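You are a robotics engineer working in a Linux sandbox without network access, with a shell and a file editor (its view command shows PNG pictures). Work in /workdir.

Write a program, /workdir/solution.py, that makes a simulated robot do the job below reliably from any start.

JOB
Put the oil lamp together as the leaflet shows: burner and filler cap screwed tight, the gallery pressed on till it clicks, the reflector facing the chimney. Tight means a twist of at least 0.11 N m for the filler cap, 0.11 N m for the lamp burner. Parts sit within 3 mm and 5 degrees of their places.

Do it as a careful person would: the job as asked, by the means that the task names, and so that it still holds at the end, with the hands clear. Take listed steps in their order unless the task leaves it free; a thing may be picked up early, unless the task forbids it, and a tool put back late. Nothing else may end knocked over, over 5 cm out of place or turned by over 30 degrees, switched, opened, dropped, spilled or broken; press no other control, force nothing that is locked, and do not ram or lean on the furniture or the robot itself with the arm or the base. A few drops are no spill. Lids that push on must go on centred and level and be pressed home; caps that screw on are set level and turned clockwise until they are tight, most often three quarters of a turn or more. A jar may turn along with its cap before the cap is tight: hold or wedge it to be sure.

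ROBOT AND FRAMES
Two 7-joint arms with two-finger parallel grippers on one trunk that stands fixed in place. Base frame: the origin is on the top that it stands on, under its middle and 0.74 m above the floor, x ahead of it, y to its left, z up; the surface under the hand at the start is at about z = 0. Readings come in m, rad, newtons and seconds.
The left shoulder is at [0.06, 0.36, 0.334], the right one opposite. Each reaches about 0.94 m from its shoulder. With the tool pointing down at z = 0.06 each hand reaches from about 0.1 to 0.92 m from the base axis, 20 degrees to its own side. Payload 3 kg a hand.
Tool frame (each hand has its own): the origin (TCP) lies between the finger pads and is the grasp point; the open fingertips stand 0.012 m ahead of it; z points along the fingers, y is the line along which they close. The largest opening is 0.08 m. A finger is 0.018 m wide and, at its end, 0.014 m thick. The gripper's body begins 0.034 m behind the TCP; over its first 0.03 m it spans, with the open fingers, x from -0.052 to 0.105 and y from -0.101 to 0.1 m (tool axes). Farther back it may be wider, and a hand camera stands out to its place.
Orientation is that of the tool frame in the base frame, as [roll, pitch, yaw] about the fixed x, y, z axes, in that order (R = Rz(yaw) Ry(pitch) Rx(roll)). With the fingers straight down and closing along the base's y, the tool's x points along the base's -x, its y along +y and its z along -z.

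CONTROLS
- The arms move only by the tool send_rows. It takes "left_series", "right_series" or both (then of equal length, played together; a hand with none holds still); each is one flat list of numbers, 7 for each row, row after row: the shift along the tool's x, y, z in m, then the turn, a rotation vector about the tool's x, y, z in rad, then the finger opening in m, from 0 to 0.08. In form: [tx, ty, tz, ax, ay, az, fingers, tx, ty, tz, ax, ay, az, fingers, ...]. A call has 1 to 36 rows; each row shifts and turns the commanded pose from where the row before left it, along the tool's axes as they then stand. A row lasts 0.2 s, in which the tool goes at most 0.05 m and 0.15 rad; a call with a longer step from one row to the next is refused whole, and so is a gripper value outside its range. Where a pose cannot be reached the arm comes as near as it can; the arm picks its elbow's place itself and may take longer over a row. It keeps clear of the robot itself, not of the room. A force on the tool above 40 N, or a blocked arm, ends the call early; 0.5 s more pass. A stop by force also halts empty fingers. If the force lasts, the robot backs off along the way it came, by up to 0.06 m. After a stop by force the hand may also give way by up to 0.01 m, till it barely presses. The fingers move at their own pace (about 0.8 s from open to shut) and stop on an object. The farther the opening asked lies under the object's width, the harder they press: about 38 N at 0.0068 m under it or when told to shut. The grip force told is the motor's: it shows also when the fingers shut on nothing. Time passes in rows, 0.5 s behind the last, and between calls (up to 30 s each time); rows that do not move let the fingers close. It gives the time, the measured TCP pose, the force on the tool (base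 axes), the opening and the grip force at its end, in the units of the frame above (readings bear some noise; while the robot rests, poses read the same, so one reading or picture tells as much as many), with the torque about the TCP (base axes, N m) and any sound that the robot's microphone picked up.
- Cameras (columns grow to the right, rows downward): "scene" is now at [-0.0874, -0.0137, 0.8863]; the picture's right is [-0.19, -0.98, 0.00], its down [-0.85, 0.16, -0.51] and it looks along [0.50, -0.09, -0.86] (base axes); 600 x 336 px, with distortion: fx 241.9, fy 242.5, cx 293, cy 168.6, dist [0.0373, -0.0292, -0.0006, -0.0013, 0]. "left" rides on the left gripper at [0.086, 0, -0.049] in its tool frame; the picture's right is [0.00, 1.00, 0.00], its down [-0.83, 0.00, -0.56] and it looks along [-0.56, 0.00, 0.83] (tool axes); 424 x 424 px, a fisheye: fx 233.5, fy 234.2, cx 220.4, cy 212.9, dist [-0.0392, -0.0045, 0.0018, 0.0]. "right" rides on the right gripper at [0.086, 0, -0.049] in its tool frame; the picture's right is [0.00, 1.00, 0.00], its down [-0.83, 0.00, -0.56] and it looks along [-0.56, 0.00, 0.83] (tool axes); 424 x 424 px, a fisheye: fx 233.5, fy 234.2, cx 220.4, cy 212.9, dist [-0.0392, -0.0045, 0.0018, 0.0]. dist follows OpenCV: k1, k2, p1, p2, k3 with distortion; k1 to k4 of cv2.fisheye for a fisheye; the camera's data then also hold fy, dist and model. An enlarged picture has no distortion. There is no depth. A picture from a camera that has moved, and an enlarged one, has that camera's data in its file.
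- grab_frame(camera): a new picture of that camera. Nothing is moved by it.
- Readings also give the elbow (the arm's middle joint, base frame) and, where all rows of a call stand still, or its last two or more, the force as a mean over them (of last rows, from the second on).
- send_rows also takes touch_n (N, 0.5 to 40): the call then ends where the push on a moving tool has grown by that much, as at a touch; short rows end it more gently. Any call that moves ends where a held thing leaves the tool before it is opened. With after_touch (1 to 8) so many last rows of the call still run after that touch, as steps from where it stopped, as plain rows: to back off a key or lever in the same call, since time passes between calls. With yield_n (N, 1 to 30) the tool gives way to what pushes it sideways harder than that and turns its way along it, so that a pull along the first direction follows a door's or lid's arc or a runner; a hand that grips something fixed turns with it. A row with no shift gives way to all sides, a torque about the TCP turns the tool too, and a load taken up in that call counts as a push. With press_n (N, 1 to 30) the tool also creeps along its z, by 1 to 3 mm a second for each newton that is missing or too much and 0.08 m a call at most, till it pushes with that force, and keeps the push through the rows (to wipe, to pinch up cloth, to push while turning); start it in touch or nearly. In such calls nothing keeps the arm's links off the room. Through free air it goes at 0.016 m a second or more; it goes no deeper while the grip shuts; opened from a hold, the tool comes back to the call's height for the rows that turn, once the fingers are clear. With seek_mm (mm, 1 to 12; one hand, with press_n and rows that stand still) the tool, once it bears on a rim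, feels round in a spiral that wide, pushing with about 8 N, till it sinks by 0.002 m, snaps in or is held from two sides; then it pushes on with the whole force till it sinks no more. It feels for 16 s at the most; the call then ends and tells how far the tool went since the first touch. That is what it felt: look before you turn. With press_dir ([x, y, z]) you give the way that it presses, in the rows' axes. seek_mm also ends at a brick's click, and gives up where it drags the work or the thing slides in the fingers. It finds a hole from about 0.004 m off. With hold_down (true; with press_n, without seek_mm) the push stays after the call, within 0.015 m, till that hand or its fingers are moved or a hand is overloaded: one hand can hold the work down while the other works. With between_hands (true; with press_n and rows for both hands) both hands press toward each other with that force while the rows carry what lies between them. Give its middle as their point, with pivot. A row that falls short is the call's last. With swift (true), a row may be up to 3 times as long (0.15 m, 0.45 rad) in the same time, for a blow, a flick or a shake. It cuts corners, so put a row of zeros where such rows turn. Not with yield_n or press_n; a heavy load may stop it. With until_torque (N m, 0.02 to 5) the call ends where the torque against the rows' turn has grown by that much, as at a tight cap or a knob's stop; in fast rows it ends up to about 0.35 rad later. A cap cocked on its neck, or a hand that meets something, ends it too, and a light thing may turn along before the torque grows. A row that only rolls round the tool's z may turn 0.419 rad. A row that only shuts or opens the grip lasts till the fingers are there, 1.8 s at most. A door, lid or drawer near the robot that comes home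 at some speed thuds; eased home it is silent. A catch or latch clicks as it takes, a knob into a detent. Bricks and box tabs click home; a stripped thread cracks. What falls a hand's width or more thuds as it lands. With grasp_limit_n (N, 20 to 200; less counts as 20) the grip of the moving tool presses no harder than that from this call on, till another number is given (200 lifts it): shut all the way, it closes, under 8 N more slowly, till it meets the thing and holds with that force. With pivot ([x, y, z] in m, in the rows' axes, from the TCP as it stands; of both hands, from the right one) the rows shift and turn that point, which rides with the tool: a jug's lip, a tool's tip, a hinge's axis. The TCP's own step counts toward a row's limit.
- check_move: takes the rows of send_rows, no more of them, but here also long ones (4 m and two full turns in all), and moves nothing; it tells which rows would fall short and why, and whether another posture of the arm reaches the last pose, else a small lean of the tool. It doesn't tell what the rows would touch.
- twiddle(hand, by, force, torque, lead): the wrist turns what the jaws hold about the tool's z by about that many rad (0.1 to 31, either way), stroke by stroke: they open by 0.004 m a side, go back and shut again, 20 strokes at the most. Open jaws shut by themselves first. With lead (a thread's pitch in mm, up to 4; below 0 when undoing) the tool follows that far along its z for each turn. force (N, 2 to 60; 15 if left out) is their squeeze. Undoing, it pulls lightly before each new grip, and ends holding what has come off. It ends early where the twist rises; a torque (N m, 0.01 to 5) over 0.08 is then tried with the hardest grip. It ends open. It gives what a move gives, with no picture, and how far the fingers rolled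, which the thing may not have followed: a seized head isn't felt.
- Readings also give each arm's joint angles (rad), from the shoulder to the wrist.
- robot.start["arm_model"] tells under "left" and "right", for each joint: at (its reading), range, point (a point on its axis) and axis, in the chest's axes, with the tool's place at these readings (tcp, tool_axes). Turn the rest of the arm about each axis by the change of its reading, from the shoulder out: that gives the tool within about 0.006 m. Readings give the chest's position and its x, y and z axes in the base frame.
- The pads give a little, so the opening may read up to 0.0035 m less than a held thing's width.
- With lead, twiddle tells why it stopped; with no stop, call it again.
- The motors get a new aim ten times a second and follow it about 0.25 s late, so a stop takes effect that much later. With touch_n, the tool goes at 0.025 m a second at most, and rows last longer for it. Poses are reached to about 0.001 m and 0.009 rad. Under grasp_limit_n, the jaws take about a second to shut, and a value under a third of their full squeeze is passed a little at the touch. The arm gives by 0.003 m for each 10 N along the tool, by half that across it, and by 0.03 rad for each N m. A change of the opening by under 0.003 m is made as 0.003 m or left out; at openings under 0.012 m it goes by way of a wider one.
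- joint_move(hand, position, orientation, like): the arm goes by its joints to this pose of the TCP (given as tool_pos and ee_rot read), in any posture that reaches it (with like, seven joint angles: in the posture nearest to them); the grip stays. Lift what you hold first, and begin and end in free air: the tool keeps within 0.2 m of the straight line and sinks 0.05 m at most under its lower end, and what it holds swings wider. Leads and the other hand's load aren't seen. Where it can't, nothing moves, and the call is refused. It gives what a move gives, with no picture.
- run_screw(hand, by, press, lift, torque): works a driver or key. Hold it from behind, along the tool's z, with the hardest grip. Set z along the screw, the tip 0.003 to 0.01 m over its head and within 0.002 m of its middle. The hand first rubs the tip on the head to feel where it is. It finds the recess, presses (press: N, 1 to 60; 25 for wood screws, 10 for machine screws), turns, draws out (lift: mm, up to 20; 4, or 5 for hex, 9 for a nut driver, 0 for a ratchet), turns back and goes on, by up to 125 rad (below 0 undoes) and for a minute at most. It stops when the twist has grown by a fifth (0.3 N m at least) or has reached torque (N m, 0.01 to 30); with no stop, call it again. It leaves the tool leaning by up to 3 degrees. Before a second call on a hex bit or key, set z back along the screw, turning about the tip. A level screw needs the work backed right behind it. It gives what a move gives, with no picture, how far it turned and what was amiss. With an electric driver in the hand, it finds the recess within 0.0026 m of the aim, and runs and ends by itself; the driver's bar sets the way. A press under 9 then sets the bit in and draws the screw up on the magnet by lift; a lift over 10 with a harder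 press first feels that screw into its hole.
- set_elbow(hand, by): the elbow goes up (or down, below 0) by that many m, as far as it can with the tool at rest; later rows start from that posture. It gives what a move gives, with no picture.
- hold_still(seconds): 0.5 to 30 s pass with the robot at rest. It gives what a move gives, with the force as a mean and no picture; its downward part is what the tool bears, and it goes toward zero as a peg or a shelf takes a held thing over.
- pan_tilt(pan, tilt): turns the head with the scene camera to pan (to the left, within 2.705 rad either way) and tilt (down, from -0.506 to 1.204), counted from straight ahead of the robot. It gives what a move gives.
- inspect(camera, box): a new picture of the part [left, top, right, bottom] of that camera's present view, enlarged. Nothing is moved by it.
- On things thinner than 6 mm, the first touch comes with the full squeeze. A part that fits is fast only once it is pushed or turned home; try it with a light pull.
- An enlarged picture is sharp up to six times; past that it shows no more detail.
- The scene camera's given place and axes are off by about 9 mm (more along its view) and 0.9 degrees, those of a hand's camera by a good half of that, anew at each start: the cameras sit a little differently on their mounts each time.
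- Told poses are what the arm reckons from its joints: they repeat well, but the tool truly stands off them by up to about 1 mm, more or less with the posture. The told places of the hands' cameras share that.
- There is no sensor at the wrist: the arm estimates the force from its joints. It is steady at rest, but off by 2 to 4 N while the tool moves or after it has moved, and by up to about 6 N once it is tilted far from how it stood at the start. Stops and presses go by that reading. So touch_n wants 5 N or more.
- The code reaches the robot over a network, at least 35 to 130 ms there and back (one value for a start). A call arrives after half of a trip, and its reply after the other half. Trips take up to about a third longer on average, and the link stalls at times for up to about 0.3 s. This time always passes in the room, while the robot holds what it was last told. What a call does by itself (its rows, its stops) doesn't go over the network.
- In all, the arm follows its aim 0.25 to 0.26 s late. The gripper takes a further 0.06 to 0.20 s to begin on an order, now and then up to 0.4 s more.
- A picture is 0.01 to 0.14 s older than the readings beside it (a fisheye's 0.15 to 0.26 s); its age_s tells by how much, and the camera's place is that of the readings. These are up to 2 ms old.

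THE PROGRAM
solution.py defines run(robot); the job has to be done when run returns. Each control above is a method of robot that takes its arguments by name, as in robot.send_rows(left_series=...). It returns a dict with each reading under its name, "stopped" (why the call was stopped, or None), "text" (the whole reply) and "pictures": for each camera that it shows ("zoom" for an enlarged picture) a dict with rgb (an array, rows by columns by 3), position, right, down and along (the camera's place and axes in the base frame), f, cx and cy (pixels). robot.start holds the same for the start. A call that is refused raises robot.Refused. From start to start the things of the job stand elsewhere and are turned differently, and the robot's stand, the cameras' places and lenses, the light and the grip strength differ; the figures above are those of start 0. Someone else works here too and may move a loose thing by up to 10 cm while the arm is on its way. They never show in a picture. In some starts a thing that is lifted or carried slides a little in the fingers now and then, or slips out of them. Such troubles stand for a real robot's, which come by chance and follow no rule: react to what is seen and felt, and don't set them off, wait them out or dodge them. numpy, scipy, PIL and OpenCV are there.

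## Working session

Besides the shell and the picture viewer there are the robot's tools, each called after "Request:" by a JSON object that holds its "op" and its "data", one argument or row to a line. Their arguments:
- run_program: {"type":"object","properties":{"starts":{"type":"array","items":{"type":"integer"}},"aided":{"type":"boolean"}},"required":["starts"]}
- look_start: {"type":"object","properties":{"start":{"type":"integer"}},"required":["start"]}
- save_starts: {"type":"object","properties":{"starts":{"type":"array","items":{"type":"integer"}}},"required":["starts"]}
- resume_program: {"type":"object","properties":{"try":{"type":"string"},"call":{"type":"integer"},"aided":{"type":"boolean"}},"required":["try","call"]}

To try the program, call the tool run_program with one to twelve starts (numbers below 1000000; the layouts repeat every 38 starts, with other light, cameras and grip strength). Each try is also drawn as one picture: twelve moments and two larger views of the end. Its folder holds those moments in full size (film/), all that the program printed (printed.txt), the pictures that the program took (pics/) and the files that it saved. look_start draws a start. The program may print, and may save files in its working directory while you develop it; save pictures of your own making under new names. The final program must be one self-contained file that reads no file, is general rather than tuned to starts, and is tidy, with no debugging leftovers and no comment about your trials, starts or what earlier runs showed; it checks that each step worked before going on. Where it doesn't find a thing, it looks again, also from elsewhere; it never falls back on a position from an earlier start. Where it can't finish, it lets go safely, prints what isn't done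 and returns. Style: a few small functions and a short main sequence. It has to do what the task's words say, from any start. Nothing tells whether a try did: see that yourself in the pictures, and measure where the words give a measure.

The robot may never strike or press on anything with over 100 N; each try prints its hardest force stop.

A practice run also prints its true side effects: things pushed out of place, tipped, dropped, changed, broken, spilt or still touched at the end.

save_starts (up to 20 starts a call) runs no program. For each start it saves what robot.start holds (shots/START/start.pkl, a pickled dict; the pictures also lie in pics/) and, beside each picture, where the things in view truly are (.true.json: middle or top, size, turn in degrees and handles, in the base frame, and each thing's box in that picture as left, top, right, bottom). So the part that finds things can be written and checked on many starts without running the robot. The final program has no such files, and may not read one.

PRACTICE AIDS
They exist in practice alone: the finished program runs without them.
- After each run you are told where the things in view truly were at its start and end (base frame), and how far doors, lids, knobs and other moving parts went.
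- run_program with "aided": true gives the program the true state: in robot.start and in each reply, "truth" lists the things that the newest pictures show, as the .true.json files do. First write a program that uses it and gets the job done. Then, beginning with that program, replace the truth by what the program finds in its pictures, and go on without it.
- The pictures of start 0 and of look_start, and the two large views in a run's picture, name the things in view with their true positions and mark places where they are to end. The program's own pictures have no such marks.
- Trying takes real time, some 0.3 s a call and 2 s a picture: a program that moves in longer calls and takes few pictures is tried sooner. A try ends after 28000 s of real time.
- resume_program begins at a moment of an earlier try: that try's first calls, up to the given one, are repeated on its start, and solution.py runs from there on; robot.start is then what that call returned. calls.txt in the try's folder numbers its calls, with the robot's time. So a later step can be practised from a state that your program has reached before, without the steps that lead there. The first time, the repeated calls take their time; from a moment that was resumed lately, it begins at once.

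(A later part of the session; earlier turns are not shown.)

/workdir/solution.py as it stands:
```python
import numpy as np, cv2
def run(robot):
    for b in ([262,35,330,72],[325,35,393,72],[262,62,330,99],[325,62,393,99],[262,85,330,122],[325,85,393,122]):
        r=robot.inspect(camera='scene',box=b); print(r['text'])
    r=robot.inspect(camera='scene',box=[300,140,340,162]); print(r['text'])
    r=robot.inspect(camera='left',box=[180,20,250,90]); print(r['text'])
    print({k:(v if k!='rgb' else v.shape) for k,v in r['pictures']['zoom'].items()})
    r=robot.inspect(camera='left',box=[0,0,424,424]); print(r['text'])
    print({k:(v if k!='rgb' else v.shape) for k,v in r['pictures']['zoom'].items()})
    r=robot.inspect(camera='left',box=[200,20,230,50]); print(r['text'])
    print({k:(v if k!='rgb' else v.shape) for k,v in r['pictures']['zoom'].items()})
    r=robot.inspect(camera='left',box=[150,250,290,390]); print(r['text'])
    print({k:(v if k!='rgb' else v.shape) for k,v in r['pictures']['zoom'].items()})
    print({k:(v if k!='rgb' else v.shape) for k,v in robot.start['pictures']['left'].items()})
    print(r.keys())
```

```bash
mkdir -p /workdir/dev && cd /workdir && cat > dev/base.py <<'EOF'
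import numpy as np, cv2, pickle
from scipy.spatial.transform import Rotation as Rot
np.set_printoptions(precision=4, suppress=True, linewidth=160)
def rz(a): return Rot.from_rotvec([0,0,a]).as_matrix()
def down(yaw=0., tilt=0.):
    return rz(yaw) @ np.diag([-1.,1,-1]) @ Rot.from_rotvec([0,tilt,0]).as_matrix()
class Dev:
    def __init__(s, robot):
        s.r=robot; s.state=dict(robot.start); s.log=[]; s.open={h:min(.08,s.state[h+'_width']) for h in('left','right')}
    def call(s,name,**k):
        r=getattr(s.r,name)(**k); s.state.update({a:b for a,b in r.items()}); return r
    def pose(s,h):
        return np.array(s.state[h+'_tool_pos']), Rot.from_euler('xyz',s.state[h+'_ee_rot']).as_matrix()
    def rows(s,h,p1,R1,w=None,step=.045,turn=.14,start=None):
        p0,R0=start or s.pose(h); w=s.open[h] if w is None else w
        rv=Rot.from_matrix(R0.T@R1).as_rotvec()
        n=int(max(1,np.ceil(np.linalg.norm(p1-p0)/step),np.ceil(np.linalg.norm(rv)/turn)))
        out=[]
        for i in range(n):
            R=R0@Rot.from_rotvec(rv*i/n).as_matrix()
            out.append([*(R.T@(p1-p0)/n),*(rv/n),w])
        return out
    def send(s,h,rows,**k):
        s.open[h]=rows[-1][-1]
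        for i in range(0,len(rows),36):
            r=s.call('send_rows',**{h+'_series':[float(x) for row in rows[i:i+36] for x in row]},**k)
            if r['stopped']: print('STOPPED',r['stopped']); break
        return r
    def go(s,h,p,R,w=None,step=.045,**k):
        p=np.array(p,float)
        r=s.send(h,s.rows(h,p,R,w,step),**k)
        q,Q=s.pose(h)
        print('go',h,p,'err mm',(q-p)*1e3,'rot mrad',Rot.from_matrix(Q@R.T).as_rotvec()*1e3,'F',s.state[h+'_wrist_force'],'t',s.state['clock'],list(r.get('pictures',{})))
        return r
    def zoom(s,cam,pt,rad,ref,tag=''):
        P=ref; d=np.array(pt)-P['position']; c=np.array([d@P['right'],d@P['down'],d@P['along']])
        r=np.hypot(c[0],c[1]); th=np.arctan2(r,c[2]); k=P['dist']
        if P['model']=='fisheye': m=th*(1+k[0]*th**2+k[1]*th**4+k[2]*th**6)/r
        else: m=1/c[2]
        u,v=P['cx']+P['f']*c[0]*m,P['cy']+P['fy']*c[1]*m; e=P['f']*rad/np.linalg.norm(d)
        H,W=P['rgb'].shape[:2]
        box=[int(max(0,u-e)),int(max(0,v-e)),int(min(W,u+e)),int(min(H,v+e))]
        z=s.r.inspect(camera=cam,box=box)['pictures']['zoom']
        z=dict(z,tag=tag,cam=cam,box=box,state={k:v for k,v in s.state.items() if k not in('pictures','arm_model')})
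        s.log.append(z); return z
    def save(s): pickle.dump(s.log,open('log.pkl','wb'))
EOF
cat > dev/e1.py <<'EOF'
def run(robot):
    import os; print(os.getcwd(), os.listdir('.'), os.path.exists('/workdir/dev/base.py'))
    d=Dev(robot); T={t['name']:np.array(t['centre']) for t in robot.start['truth']}
    r=d.go('left',[.45,.2,.35],down(0)); print(r['text'])
    r=d.go('right',[.45,-.4,.38],down(0))
    F=T['oil lamp font']
    for yaw,hz in ((0,.22),(-.8,.22),(-1.6,.22),(.8,.22),(1.6,.22),(0,.15),(-1.2,.15)):
        r=d.go('left',[F[0],F[1],hz],down(yaw))
        g=robot.grab_frame(camera='left')['pictures']['left']; d.log.append(dict(g,tag='full'))
        d.zoom('left',[F[0],F[1],.06],.11,g,'font')
        d.zoom('left',[F[0],F[1],.09],.035,g,'collar')
    d.save()
EOF
cat dev/base.py dev/e1.py > solution.py
```

```text
(no output)
```

Request:
{"op": "run_program", "data": {
  "starts": [30],
  "aided": true
}}

```text
start 30: the program ran to its end; ended at 25 s after 30 calls; force stops 0; side effects: none; picture: runs/006_start30/film.png
truly, at the start (base frame, m): oil lamp font middle [0.23, 0.081, 0.056], turned -90.0 degrees; filler sieve middle [0.256, 0.326, 0.011], turned 134.0 degrees; round wick middle [0.383, 0.261, 0.045], turned -88.0 degrees; flame spreader middle [0.322, 0.428, 0.014], turned 65.0 degrees; glass chimney middle [0.439, -0.409, 0.075], turned 102.0 degrees; lamp reflector middle [0.339, -0.258, 0.097], turned -80.0 degrees; filler cap middle [0.446, 0.058, 0.013], turned -171.0 degrees; lamp burner middle [0.525, 0.239, 0.022], turned -55.0 degrees; chimney gallery middle [0.213, -0.184, 0.013], turned -63.0 degrees; lamp leaflet middle [0.6, -0.027, 0.133], turned -95.0 degrees; lamp parts rack middle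 [0.386, 0.191, 0.008], turned -88.0 degrees; slotted block middle [0.342, -0.257, 0.018], turned -80.0 degrees
truly, at the end (base frame, m): oil lamp font middle [0.23, 0.081, 0.056], turned -90.0 degrees; round wick middle [0.383, 0.261, 0.045], turned -88.0 degrees; glass chimney middle [0.439, -0.409, 0.075], turned 102.0 degrees; lamp reflector middle [0.339, -0.258, 0.097], turned -80.0 degrees; filler cap middle [0.446, 0.058, 0.013], turned -171.0 degrees; lamp burner middle [0.525, 0.239, 0.022], turned -55.0 degrees; chimney gallery middle [0.213, -0.184, 0.013], turned -63.0 degrees; lamp parts rack middle [0.386, 0.191, 0.008], turned -88.0 degrees; slotted block middle [0.342, -0.257, 0.018], turned -80.0 degrees; lamp leaflet middle [0.6, -0.027, 0.133], turned -95.0 degrees
/workdir/runs/006_start30 ['.link', 'solution.py', 'printed.txt', 'pics'] True
go left [0.45 0.2  0.35] err mm [ 0.8 -0.1  0.8] rot mrad [ 0.5931 -1.9999  0.4079] F [0.2, -1.8, -0.5] t 1.9 []
clock: 1.9
left_tool_pos: [0.4508, 0.1999, 0.3508]
left_ee_rot: [3.141, 0.002, 3.142]
left_wrist_force: [0.2, -1.8, -0.5]
left_ft_torque: [0.12, 0.12, -0.17]
left_width: 0.0799
left_grasp_force: 0.0
left_joint angles: [0.232, -0.401, 0.145, 2.435, 0.063, 1.103, 0.337]
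left_elbow: [0.0101, 0.359, 0.657]
right_tool_pos: [0.5834, -0.2577, 0.3458]
right_ee_rot: [3.141, 0.0, -3.142]
right_wrist_force: [0.1, 0.1, 0.1]
right_ft_torque: [0.1, -0.06, 0.17]
right_width: 0.0799
right_grasp_force: 0.0
right_joint angles: [0.093, -0.052, 0.099, 2.096, 0.005, 1.098, 0.188]
right_elbow: [0.124, -0.3459, 0.654]
left joints allow a turn about the tool's z of: [4.887, -2.618]
chest position: [-0.0001, -0.0002, 0.3341]
chest axes: [[1.0, 0.0, 0.0], [0.0, 1.0, 0.0], [0.0, 0.0, 1.0]]
head pan, tilt: [-0.037, 1.103]
go right [ 0.45 -0.4   0.38] err mm [ 0.8 -0.1  0.3] rot mrad [ 0.5927 -0.0001 -0.4073] F [1.2, 0.9, -0.2] t 4.3 []
go left [0.23  0.081 0.22 ] err mm [-1.   0.2  0.7] rot mrad [ 1.5935 -3.9997  0.4105] F [-0.6, -1.4, 0.7] t 6.3 []
go left [0.23  0.081 0.22 ] err mm [-0.4 -0.5  0.2] rot mrad [-5.2154  9.6956 -2.5767] F [0.4, -2.1, -1.4] t 9.2 []
go left [0.23  0.081 0.22 ] err mm [ 0.2  0.8 -0.7] rot mrad [-0.0454 -1.592   1.4073] F [0.3, -3.2, 0.4] t 11.4 []
go left [0.23  0.081 0.22 ] err mm [0.  0.3 0. ] rot mrad [ 6.7868 -0.1768  3.6041] F [-0.1, -2.1, -0.3] t 15.9 []
go left [0.23  0.081 0.22 ] err mm [ 0.4  0.5 -0.9] rot mrad [-6.0429  1.421  -1.4121] F [-1.8, -0.1, -0.1] t 18.1 []
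go left [0.23  0.081 0.15 ] err mm [0.  0.5 0.2] rot mrad [ 1.5787 -5.0044 -5.5887] F [-1.1, -1.3, 0.6] t 21.5 []
go left [0.23  0.081 0.15 ] err mm [-0.3  0.2  0.1] rot mrad [ 4.3053 -0.032   1.4042] F [-1.3, -1.6, 0.1] t 24.3 []
```

```bash
cd /workdir; cat > dev/mont.py <<'EOF'
import cv2,numpy as np,pickle,sys
def mont(ims,out='/workdir/pics/a.png',cols=4,size=None,labels=None):
    H=size or max(i.shape[0] for i in ims); L=[]
    for j,i in enumerate(ims):
        i=np.ascontiguousarray(i)
        i=cv2.resize(i,(int(round(i.shape[1]*H/i.shape[0])),H),interpolation=cv2.INTER_CUBIC if H>i.shape[0] else cv2.INTER_AREA)
        if labels: cv2.putText(i,str(labels[j]),(4,16),0,.5,(255,255,0),1,cv2.LINE_AA)
        L.append(i)
    W=max(i.shape[1] for i in L); L=[np.pad(i,((0,0),(0,W-i.shape[1]),(0,0))) for i in L]
    while len(L)%cols: L.append(L[0]*0)
    cv2.imwrite(out,np.vstack([np.hstack(L[i:i+cols]) for i in range(0,len(L),cols)])[...,::-1])
if __name__=='__main__':
    L=pickle.load(open(sys.argv[1]+'/log.pkl','rb'))
    idx=eval(sys.argv[2]) if len(sys.argv)>2 else range(len(L))
    mont([L[i]['rgb'] for i in idx],cols=int(sys.argv[3]) if len(sys.argv)>3 else 4,size=int(sys.argv[4]) if len(sys.argv)>4 else None,labels=[f"{i} {L[i].get('tag')}" for i in idx])
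EOF
ls runs/006_start30; python3 dev/mont.py runs/006_start30 "[0,1,2,4,7,10,13,15,16,17,19,20]"
```

```text
calls.txt
film
film.png
log.pkl
pics
printed.txt
solution.py
```

View /workdir/pics/a.png

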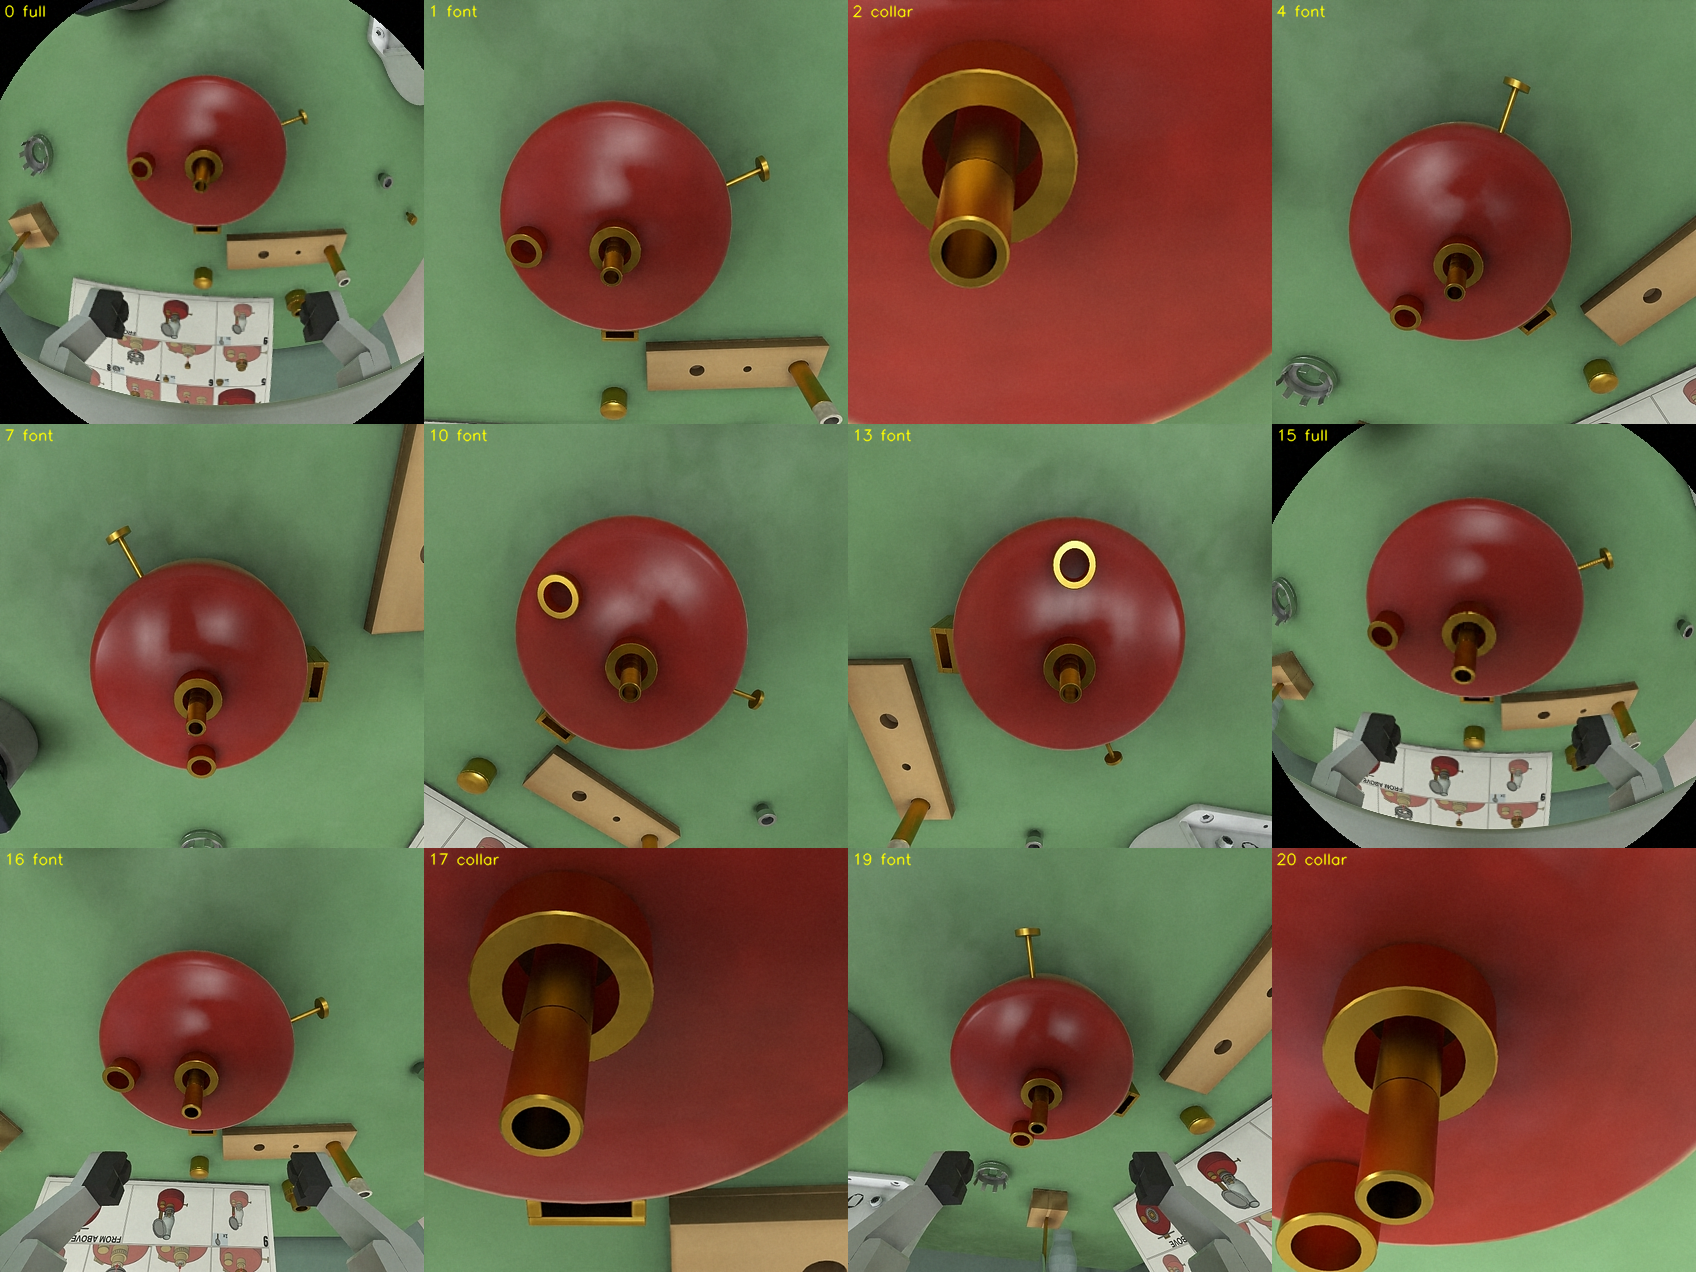

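```bash
cd /workdir; cat > dev/e2.py <<'EOF'
import sys; sys.path.insert(0,'/workdir/dev')
from base import *
def run(robot):
    d=Dev(robot); T={t['name']:np.array(t['centre']) for t in robot.start['truth']}
    F=np.array([.229,.070,0])
    def shot(h,items):
        robot.hold_still(seconds=.5); 
        g=robot.grab_frame(camera=h)['pictures'][h]
        for tag,pt,rad in items: d.zoom(h,pt,rad,g,tag)
    def view(h,pt,yaw,dist,el,tilt=0):
        # camera at dist from pt, elevation el
        R=down(yaw,tilt); c=np.array(pt)+dist*np.array([-np.cos(el)*np.cos(yaw),-np.cos(el)*np.sin(yaw),np.sin(el)])
        p=c-R@[.086,0,-.049]
        q,Q=d.pose(h)
        if np.linalg.norm((q-p)[:2])>.15:
            d.go(h,[q[0],q[1],.26],Q); d.go(h,[p[0],p[1],.26],R)
        d.go(h,p,R)
    d.go('right',[.45,-.4,.38],down(0))
    # right camera on font
    d.go('left',[.35,.45,.35],down(0))
    for yaw,hz in ((0,.2),(1.5,.2),(.7,.15),(2.6,.17)):
        d.go('right',[F[0],F[1],hz],down(yaw))
        shot('right',[('font',[F[0],F[1],.06],.11),('collar',[F[0],F[1]-.025,.09],.06)])
    d.go('right',[.25,-.05,.26],down(1.5))
    d.go('right',[.25,-.05,.26],down(0))
    G=T['chimney gallery']
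    for yaw,dist,el in((0,.16,1.2),(0,.14,.7),(-1.2,.2,.5)):
        view('right',G,yaw,dist,el); shot('right',[('gallery',G,.042)])
    C=T['glass chimney']
    for yaw,dist,el in((0,.25,1.2),(0,.27,.75)):
        view('right',C,yaw,dist,el); shot('right',[('chimney',C,.1)])
    Rf=T['lamp reflector']
    for yaw,dist,el in((0,.25,1.2),(0,.3,.6),(1.75,.3,.8),(2.6,.3,.7)):
        view('right',Rf,yaw,dist,el); shot('right',[('refl',Rf,.11),('disc',Rf+[0,0,.042],.065)])
    d.go('right',[.3,-.3,.3],down(1.3)); d.go('right',[.4,-.45,.38],down(0))
    for yaw,hz in ((0,.2),(-1.5,.2),(-.7,.15),(-2.6,.17),(-1,.2),(1.2,.16)):
        d.go('left',[F[0],F[1],hz],down(yaw))
        shot('left',[('font',[F[0],F[1],.06],.11),('collar',[F[0],F[1]-.025,.09],.06)])
    d.go('left',[F[0],F[1],.26],down(0))
    for n,rad,vs in(('filler sieve',.022,((0,.15,1.2),(1.,.13,.7),(1.3,.17,.42))),('flame spreader',.022,((0,.15,1.2),(0.5,.13,.7),(0.3,.17,.42))),
                    ('round wick',.055,((0,.2,1.2),(0,.2,.7),(0,.25,.5))),('lamp burner',.04,((0,.16,1.2),(.6,.17,.7),(0.9,.22,.5))),('filler cap',.028,((0,.15,1.2),(-1.,.15,.8),(-1.5,.22,.55)))):
        for yaw,dist,el in vs:
            view('left',T[n],yaw,dist,el); shot('left',[(n,T[n],rad)])
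        q,Q=d.pose('left'); d.go('left',[q[0],q[1],.22],Q)
    d.save()
EOF
cp dev/e2.py solution.py; sed -i "s/^        print('go'/        if s.verbose: print('go'/; s/^class Dev:/class Dev:\n    verbose=False/" dev/base.py
```

```text
(no output)
```

Request:
{"op": "run_program", "data": {
  "starts": [30],
  "aided": true
}}

```text
start 30: the program ran to its end; ended at 151 s after 174 calls; force stops 0; side effects: none; picture: runs/007_start30/film.png
truly, at the start (base frame, m): oil lamp font middle [0.23, 0.081, 0.056], turned -90.0 degrees; filler sieve middle [0.256, 0.326, 0.011], turned 134.0 degrees; round wick middle [0.383, 0.261, 0.045], turned -88.0 degrees; flame spreader middle [0.322, 0.428, 0.014], turned 65.0 degrees; glass chimney middle [0.439, -0.409, 0.075], turned 102.0 degrees; lamp reflector middle [0.339, -0.258, 0.097], turned -80.0 degrees; filler cap middle [0.446, 0.058, 0.013], turned -171.0 degrees; lamp burner middle [0.525, 0.239, 0.022], turned -55.0 degrees; chimney gallery middle [0.213, -0.184, 0.013], turned -63.0 degrees; lamp leaflet middle [0.6, -0.027, 0.133], turned -95.0 degrees; lamp parts rack middle [0.386, 0.191, 0.008], turned -88.0 degrees; slotted block middle [0.342, -0.257, 0.018], turned -80.0 degrees
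truly, at the end (base frame, m): oil lamp font middle [0.23, 0.081, 0.056], turned -90.0 degrees; filler sieve middle [0.256, 0.326, 0.011], turned 134.0 degrees; round wick middle [0.383, 0.261, 0.045], turned -88.0 degrees; flame spreader middle [0.322, 0.428, 0.014], turned 65.0 degrees; glass chimney middle [0.439, -0.409, 0.075], turned 102.0 degrees; lamp reflector middle [0.339, -0.258, 0.097], turned -80.0 degrees; filler cap middle [0.446, 0.058, 0.013], turned -171.0 degrees; lamp burner middle [0.525, 0.239, 0.022], turned -55.0 degrees; chimney gallery middle [0.213, -0.184, 0.013], turned -63.0 degrees; lamp parts rack middle [0.386, 0.191, 0.008], turned -88.0 degrees; lamp leaflet middle [0.6, -0.027, 0.133], turned -95.0 degrees; slotted block middle [0.342, -0.257, 0.018], turned -80.0 degrees
```

```bash
cd /workdir; python3 dev/mont.py runs/007_start30 "[8,9,10,11,12,13,14,15,16,17,18,19]"; cp pics/a.png pics/b.png;  python3 dev/mont.py runs/007_start30 "[20]+list(range(33,48))"
```

```text
(no output)
```

View /workdir/pics/b.png

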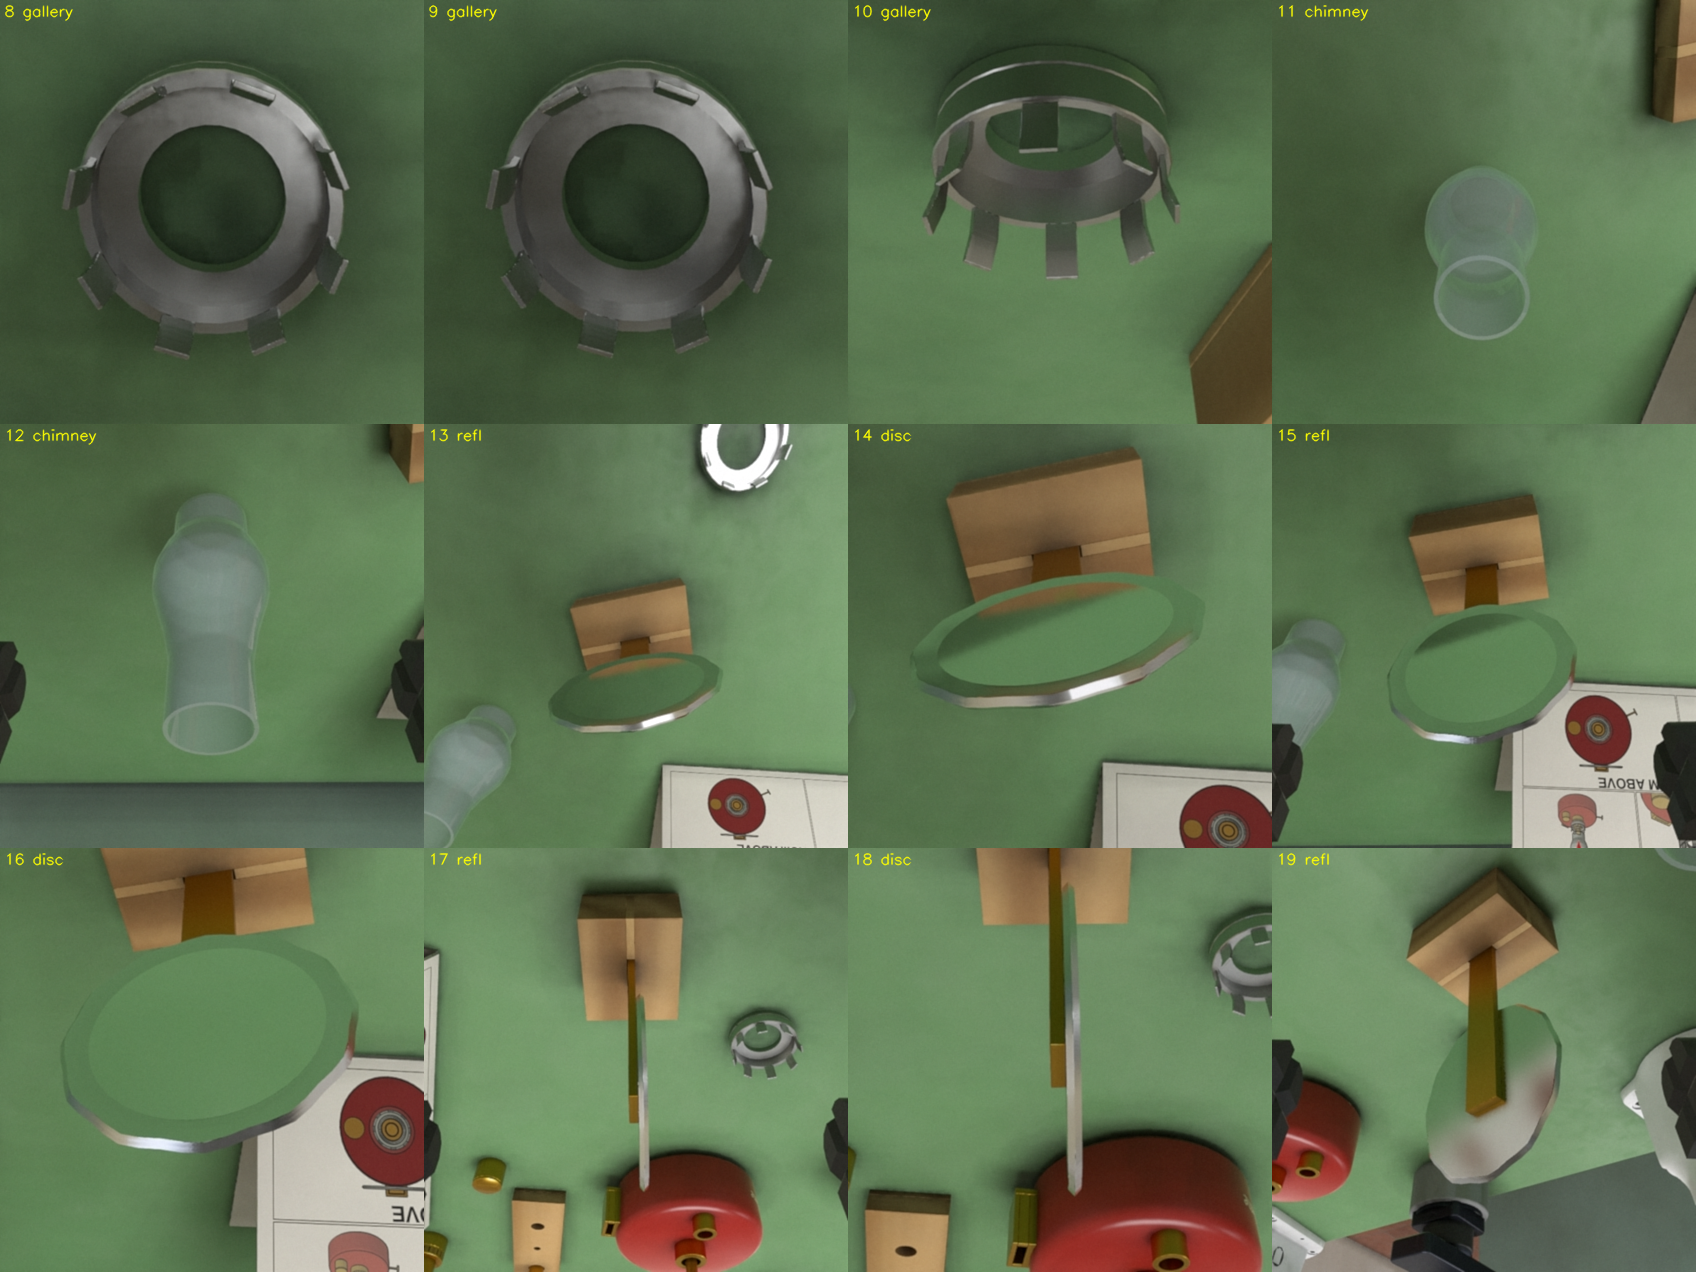

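View /workdir/pics/a.png

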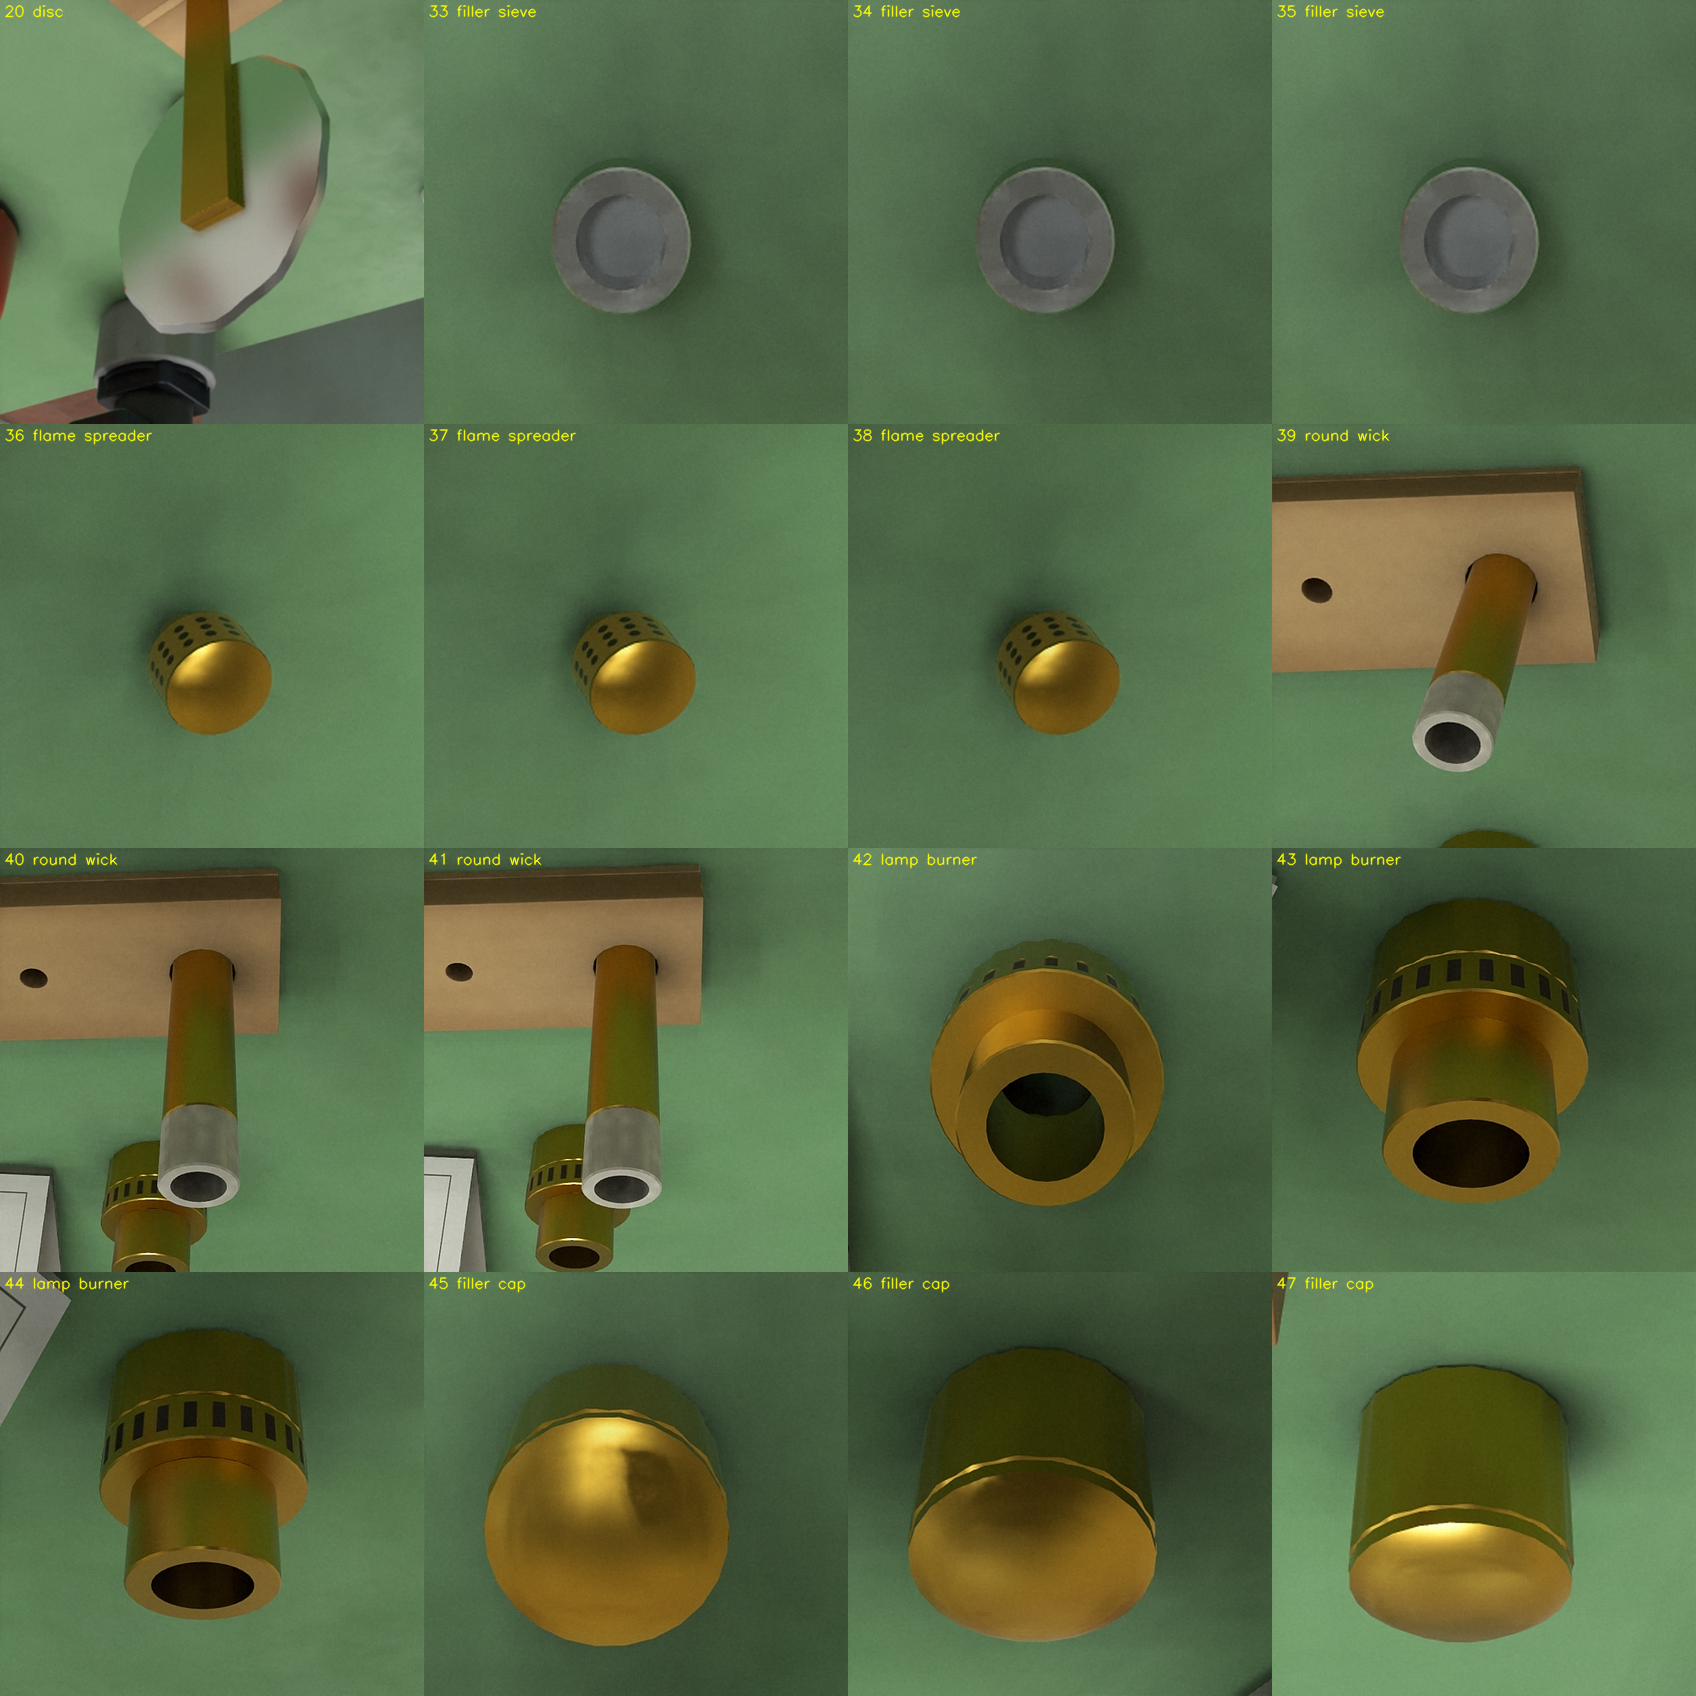

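```bash
cd /workdir; python3 - <<'EOF'
import pickle,numpy as np
L=pickle.load(open('runs/007_start30/log.pkl','rb'))
for i in [8,9,10,33,34,35,36,37,38,39,40,41]:
    s=L[i]['state'];h=L[i]['cam']
    print(i,s[h+'_tool_pos'],s[h+'_ee_rot'],s[h+'_joint angles'],L[i]['position'],L[i]['box'],round(L[i]['f']),L[i]['age_s'])
print(L[34]['state']['text'])
print([k for k in L[47]['state']])
EOF
sed -n 95,135p runs/007_start30/calls.txt | cut -c1-200
```

```text
8 [0.2437, -0.1777, 0.1192] [-3.14, -0.002, -3.138] [-0.201, -1.489, 1.585, 3.033, 1.576, 1.489, -0.094] [ 0.1571 -0.1781  0.1685] [152, 95, 271, 213] 728 0.19
9 [0.2424, -0.1773, 0.116] [-3.14, -0.002, -3.138] [-0.197, -1.454, 1.59, 3.033, 1.576, 1.454, -0.093] [ 0.1562 -0.1781  0.1653] [151, 97, 272, 217] 718 0.193
10 [0.1802, -0.1006, 0.0603] [-3.14, 0.004, 1.941] [-0.052, -1.295, 1.805, 2.908, 1.73, 1.25, 1.389] [ 0.1482 -0.0207  0.1094] [172, 273, 270, 371] 732 0.179
33 [0.288, 0.3255, 0.2372] [-3.139, -0.002, 3.138] [-0.78, -1.625, 1.025, 3.032, 1.033, 1.684, -0.689] [0.2011 0.3256 0.2855] [203, 101, 239, 138] 1582 0.218
34 [0.2878, 0.3255, 0.2375] [-3.138, -0.002, 3.14] [-0.78, -1.625, 1.023, 3.032, 1.031, 1.684, -0.688] [0.2011 0.3256 0.2855] [203, 101, 239, 138] 1582 0.211
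35 [0.2879, 0.3255, 0.2375] [-3.138, -0.002, 3.14] [-0.78, -1.625, 1.023, 3.032, 1.031, 1.684, -0.688] [0.2011 0.3256 0.2855] [203, 101, 239, 138] 1582 0.228
36 [0.2878, 0.3255, 0.2375] [-3.138, -0.002, 3.14] [-0.78, -1.625, 1.023, 3.032, 1.031, 1.684, -0.688] [0.2011 0.3256 0.2855] [282, 156, 315, 189] 1582 0.205
37 [0.2879, 0.3255, 0.2375] [-3.138, -0.002, 3.14] [-0.78, -1.625, 1.023, 3.032, 1.031, 1.684, -0.688] [0.2011 0.3256 0.2855] [282, 156, 315, 189] 1582 0.198
38 [0.2879, 0.3255, 0.2375] [-3.138, -0.002, 3.14] [-0.78, -1.625, 1.023, 3.032, 1.031, 1.684, -0.688] [0.2011 0.3256 0.2855] [282, 156, 315, 189] 1582 0.225
39 [0.2982, 0.32, 0.2324] [-3.138, -0.002, 3.14] [-0.782, -1.571, 1.056, 3.012, 1.059, 1.637, -0.67] [0.211  0.3197 0.2804] [131, 178, 218, 264] 1052 0.205
40 [0.316, 0.2607, 0.1243] [3.14, -0.003, 3.141] [-0.67, -1.267, 1.513, 2.986, 1.463, 1.283, -0.508] [0.2292 0.2605 0.1724] [156, 214, 285, 343] 652 0.21
41 [0.3008, 0.261, 0.1222] [3.142, 0.0, -3.142] [-0.588, -1.293, 1.517, 3.033, 1.487, 1.3, -0.476] [0.2139 0.2608 0.1703] [159, 230, 282, 352] 664 0.227
clock: 106.8
left_tool_pos: [0.2878, 0.3255, 0.2375]
left_ee_rot: [-3.138, -0.002, 3.14]
left_wrist_force: [-0.7, -1.0, -0.5]
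left_ft_torque: [-0.07, 0.05, -0.1]
left_width: 0.0799
left_grasp_force: 0.0
left_joint angles: [-0.78, -1.625, 1.023, 3.032, 1.031, 1.684, -0.688]
left_elbow: [-0.116, 0.086, 0.3601]
left hand out of reach, approached as far as the arm can: row 1 (row 1: joint 4 at its end (1 is at the shoulder); short by 0.024 m and 0.122 rad)
right_tool_pos: [0.4007, -0.4498, 0.3803]
right_ee_rot: [3.142, 0.0, -3.138]
right_wrist_force: [1.3, 1.8, 0.1]
right_ft_torque: [-0.11, -0.22, 0.07]
right_width: 0.0799
right_grasp_force: 0.1
right_joint angles: [-1.185, -0.911, 0.724, 2.519, 0.557, 1.417, -0.787]
right_elbow: [0.0308, -0.1431, 0.5769]
left joints allow a turn about the tool's z of: [2.967, 0.0]
chest position: [-0.0001, -0.0002, 0.3341]
chest axes: [[1.0, 0.0, 0.0], [0.0, 1.0, 0.0], [0.0, 0.0, 1.0]]
head pan, tilt: [-0.037, 1.103]
['stopped', 'text', 'clock', 'left_tool_pos', 'left_ee_rot', 'left_wrist_force', 'left_ft_torque', 'left_width', 'left_grasp_force', 'left_joint angles', 'left_elbow', 'right_tool_pos', 'right_ee_rot', 'right_wrist_force', 'right_ft_torque', 'right_width', 'right_grasp_force', 'right_joint angles', 'right_elbow', 'chest position', 'chest axes', 'head pan, tilt', 'truth', "right joints allow a turn about the tool's z of", "left joints allow a turn about the tool's z of", 'right hand out of reach, approached as far as the arm can', 'left hand out of reach, approached as far as the arm can']
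95 91.8 s send_rows
96 92.9 s hold_still
97 93.0 s grab_frame
98 93.1 s inspect
99 93.2 s inspect
100 97.0 s send_rows
101 98.2 s hold_still
102 98.3 s grab_frame
103 98.4 s inspect
104 98.5 s inspect
105 100.9 s send_rows
106 101.7 s send_rows
107 103.7 s send_rows
108 104.7 s send_rows
109 105.8 s hold_still
110 105.9 s grab_frame
111 106.0 s inspect
112 106.8 s send_rows
113 107.9 s hold_still
114 108.0 s grab_frame
115 108.2 s inspect
116 109.0 s send_rows
117 110.1 s hold_still
118 110.2 s grab_frame
119 110.3 s inspect
120 111.1 s send_rows
121 112.0 s send_rows
122 113.1 s hold_still
123 113.2 s grab_frame
124 113.3 s inspect
125 114.1 s send_rows
126 115.2 s hold_still
127 115.3 s grab_frame
128 115.5 s inspect
129 116.3 s send_rows
130 117.4 s hold_still
131 117.5 s grab_frame
132 117.6 s inspect
133 118.5 s send_rows
134 119.3 s send_rows
135 120.4 s hold_still
```

```bash
cd /workdir; python3 - <<'EOF'
import pickle,numpy as np
from scipy.spatial.transform import Rotation as Ro
np.set_printoptions(precision=2,suppress=True,linewidth=150)
L=pickle.load(open('runs/007_start30/log.pkl','rb'))
last=None
for i,z in enumerate(L):
    s=z['state'];h=z['cam']
    if s['clock']==last: continue
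    last=s['clock']
    R=Ro.from_euler('xyz',s[h+'_ee_rot']).as_matrix()
    C=np.c_[z['right'],z['down'],z['along']]
    M=np.array([[0,1,0],[-.8268,0,-.5625],[-.5625,0,.8268]]).T
    print(i,h,R.T@(z['position']-s[h+'_tool_pos'])*1e3,Ro.from_matrix(R.T@C@M.T).as_rotvec()*1e3, z['f'],z['cx'],z['cy'])
print(repr(L[0]['position']),L[0]['position'][0],L[0]['right'][0])
EOF
```

```text
0 right [ 85.55  -0.61 -48.88] [-6.02  1.94 -0.59] 275.1 209.2 292.7
2 right [ 86.39   0.69 -49.41] [-0.2   1.01  5.82] 271.6 212.7 296.0
4 right [ 86.9   -0.4  -48.79] [-0.95 -1.   -2.64] 187.6 210.4 233.4
6 right [ 85.21   1.11 -49.1 ] [ 0.39 -0.38  5.73] 222.0 215.0 261.7
8 right [ 86.7   -0.17 -49.13] [-0.38  0.67  1.4 ] 728.2 245.4 422.8
9 right [ 86.3   -0.57 -49.13] [-0.69  1.03  1.19] 718.2 244.9 409.5
10 right [ 85.87  -1.   -49.44] [ 1.39  3.6  -3.35] 732.5 209.3 -193.2
11 right [ 86.6   -0.16 -49.27] [0.2  1.28 2.03] 412.3 211.6 339.8
12 right [ 86.3   -0.05 -49.23] [-0.48  1.02  0.49] 461.1 214.3 77.1
13 right [ 86.8   -0.33 -49.07] [-0.4   2.47  1.06] 361.3 212.8 331.9
15 right [ 86.5   -0.23 -49.47] [0.16 1.5  1.22] 442.5 211.6 165.2
17 right [ 86.16   0.8  -49.07] [-1.05 -0.81  2.56] 482.6 214.3 105.2
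19 right [ 85.48   1.44 -49.53] [ 0.94 -0.54  6.27] 452.9 215.7 53.8
21 left [ 86.6   -0.49 -48.48] [6.43 2.35 2.32] 274.9 212.8 290.3
23 left [ 85.93  -0.84 -48.6 ] [1.6  1.05 0.43] 268.8 206.8 297.2
25 left [ 86.71   0.04 -49.07] [0.16 1.34 6.57] 189.5 211.6 231.2
27 left [ 84.92  -0.33 -48.25] [0.58 0.29 1.2 ] 219.8 211.6 260.6
29 left [ 86.03  -0.63 -48.34] [-0.07  2.21  5.54] 270.1 211.6 294.0
31 left [ 86.69   1.37 -48.41] [-0.67  0.59  6.  ] 203.7 216.2 247.5
33 left [ 87.    -0.34 -48.13] [ 0.12  0.12 -0.29] 1581.7 207.2 890.2
34 left [ 86.8   -0.21 -47.83] [-0.89 -0.02  1.71] 1581.7 207.2 890.2
35 left [ 86.9   -0.21 -47.83] [-0.89 -0.02  1.71] 1581.7 207.2 890.2
36 left [ 86.8   -0.21 -47.83] [-0.89 -0.02  1.71] 1581.7 -354.0 505.4
37 left [ 86.9   -0.21 -47.83] [-0.91 -0.02  1.75] 1581.7 -354.0 505.4
38 left [ 86.9   -0.21 -47.83] [-0.93 -0.02  1.68] 1581.7 -354.0 505.4
39 left [ 87.3   -0.61 -47.82] [-1.12  0.16  1.45] 1052.2 434.7 171.4
40 left [ 86.94  -0.18 -47.84] [ 1.1  -2.42  1.39] 652.0 211.4 -2.8
41 left [ 86.9   -0.25 -48.1 ] [-0.51  1.08  1.7 ] 663.8 211.4 -48.8
42 left [ 86.4   -0.51 -48.2 ] [-0.81  0.58 -0.21] 752.0 211.3 400.4
43 left [ 86.51   0.59 -48.41] [-1.8   2.21  6.4 ] 784.1 213.4 -30.5
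44 left [ 86.26   0.96 -48.3 ] [0.73 1.72 3.93] 849.3 215.9 -255.3
45 left [ 86.8   -0.26 -48.53] [ 1.18  1.38 -0.19] 1030.1 208.8 463.0
46 left [ 86.59  -1.11 -48.28] [ 1.39  0.59 -3.29] 1061.3 211.5 17.5
47 left [ 85.1   -1.34 -48.39] [ 0.76  2.   -4.62] 1332.4 204.5 -406.5
array([0.14, 0.07, 0.25]) 0.1424 0.001
```

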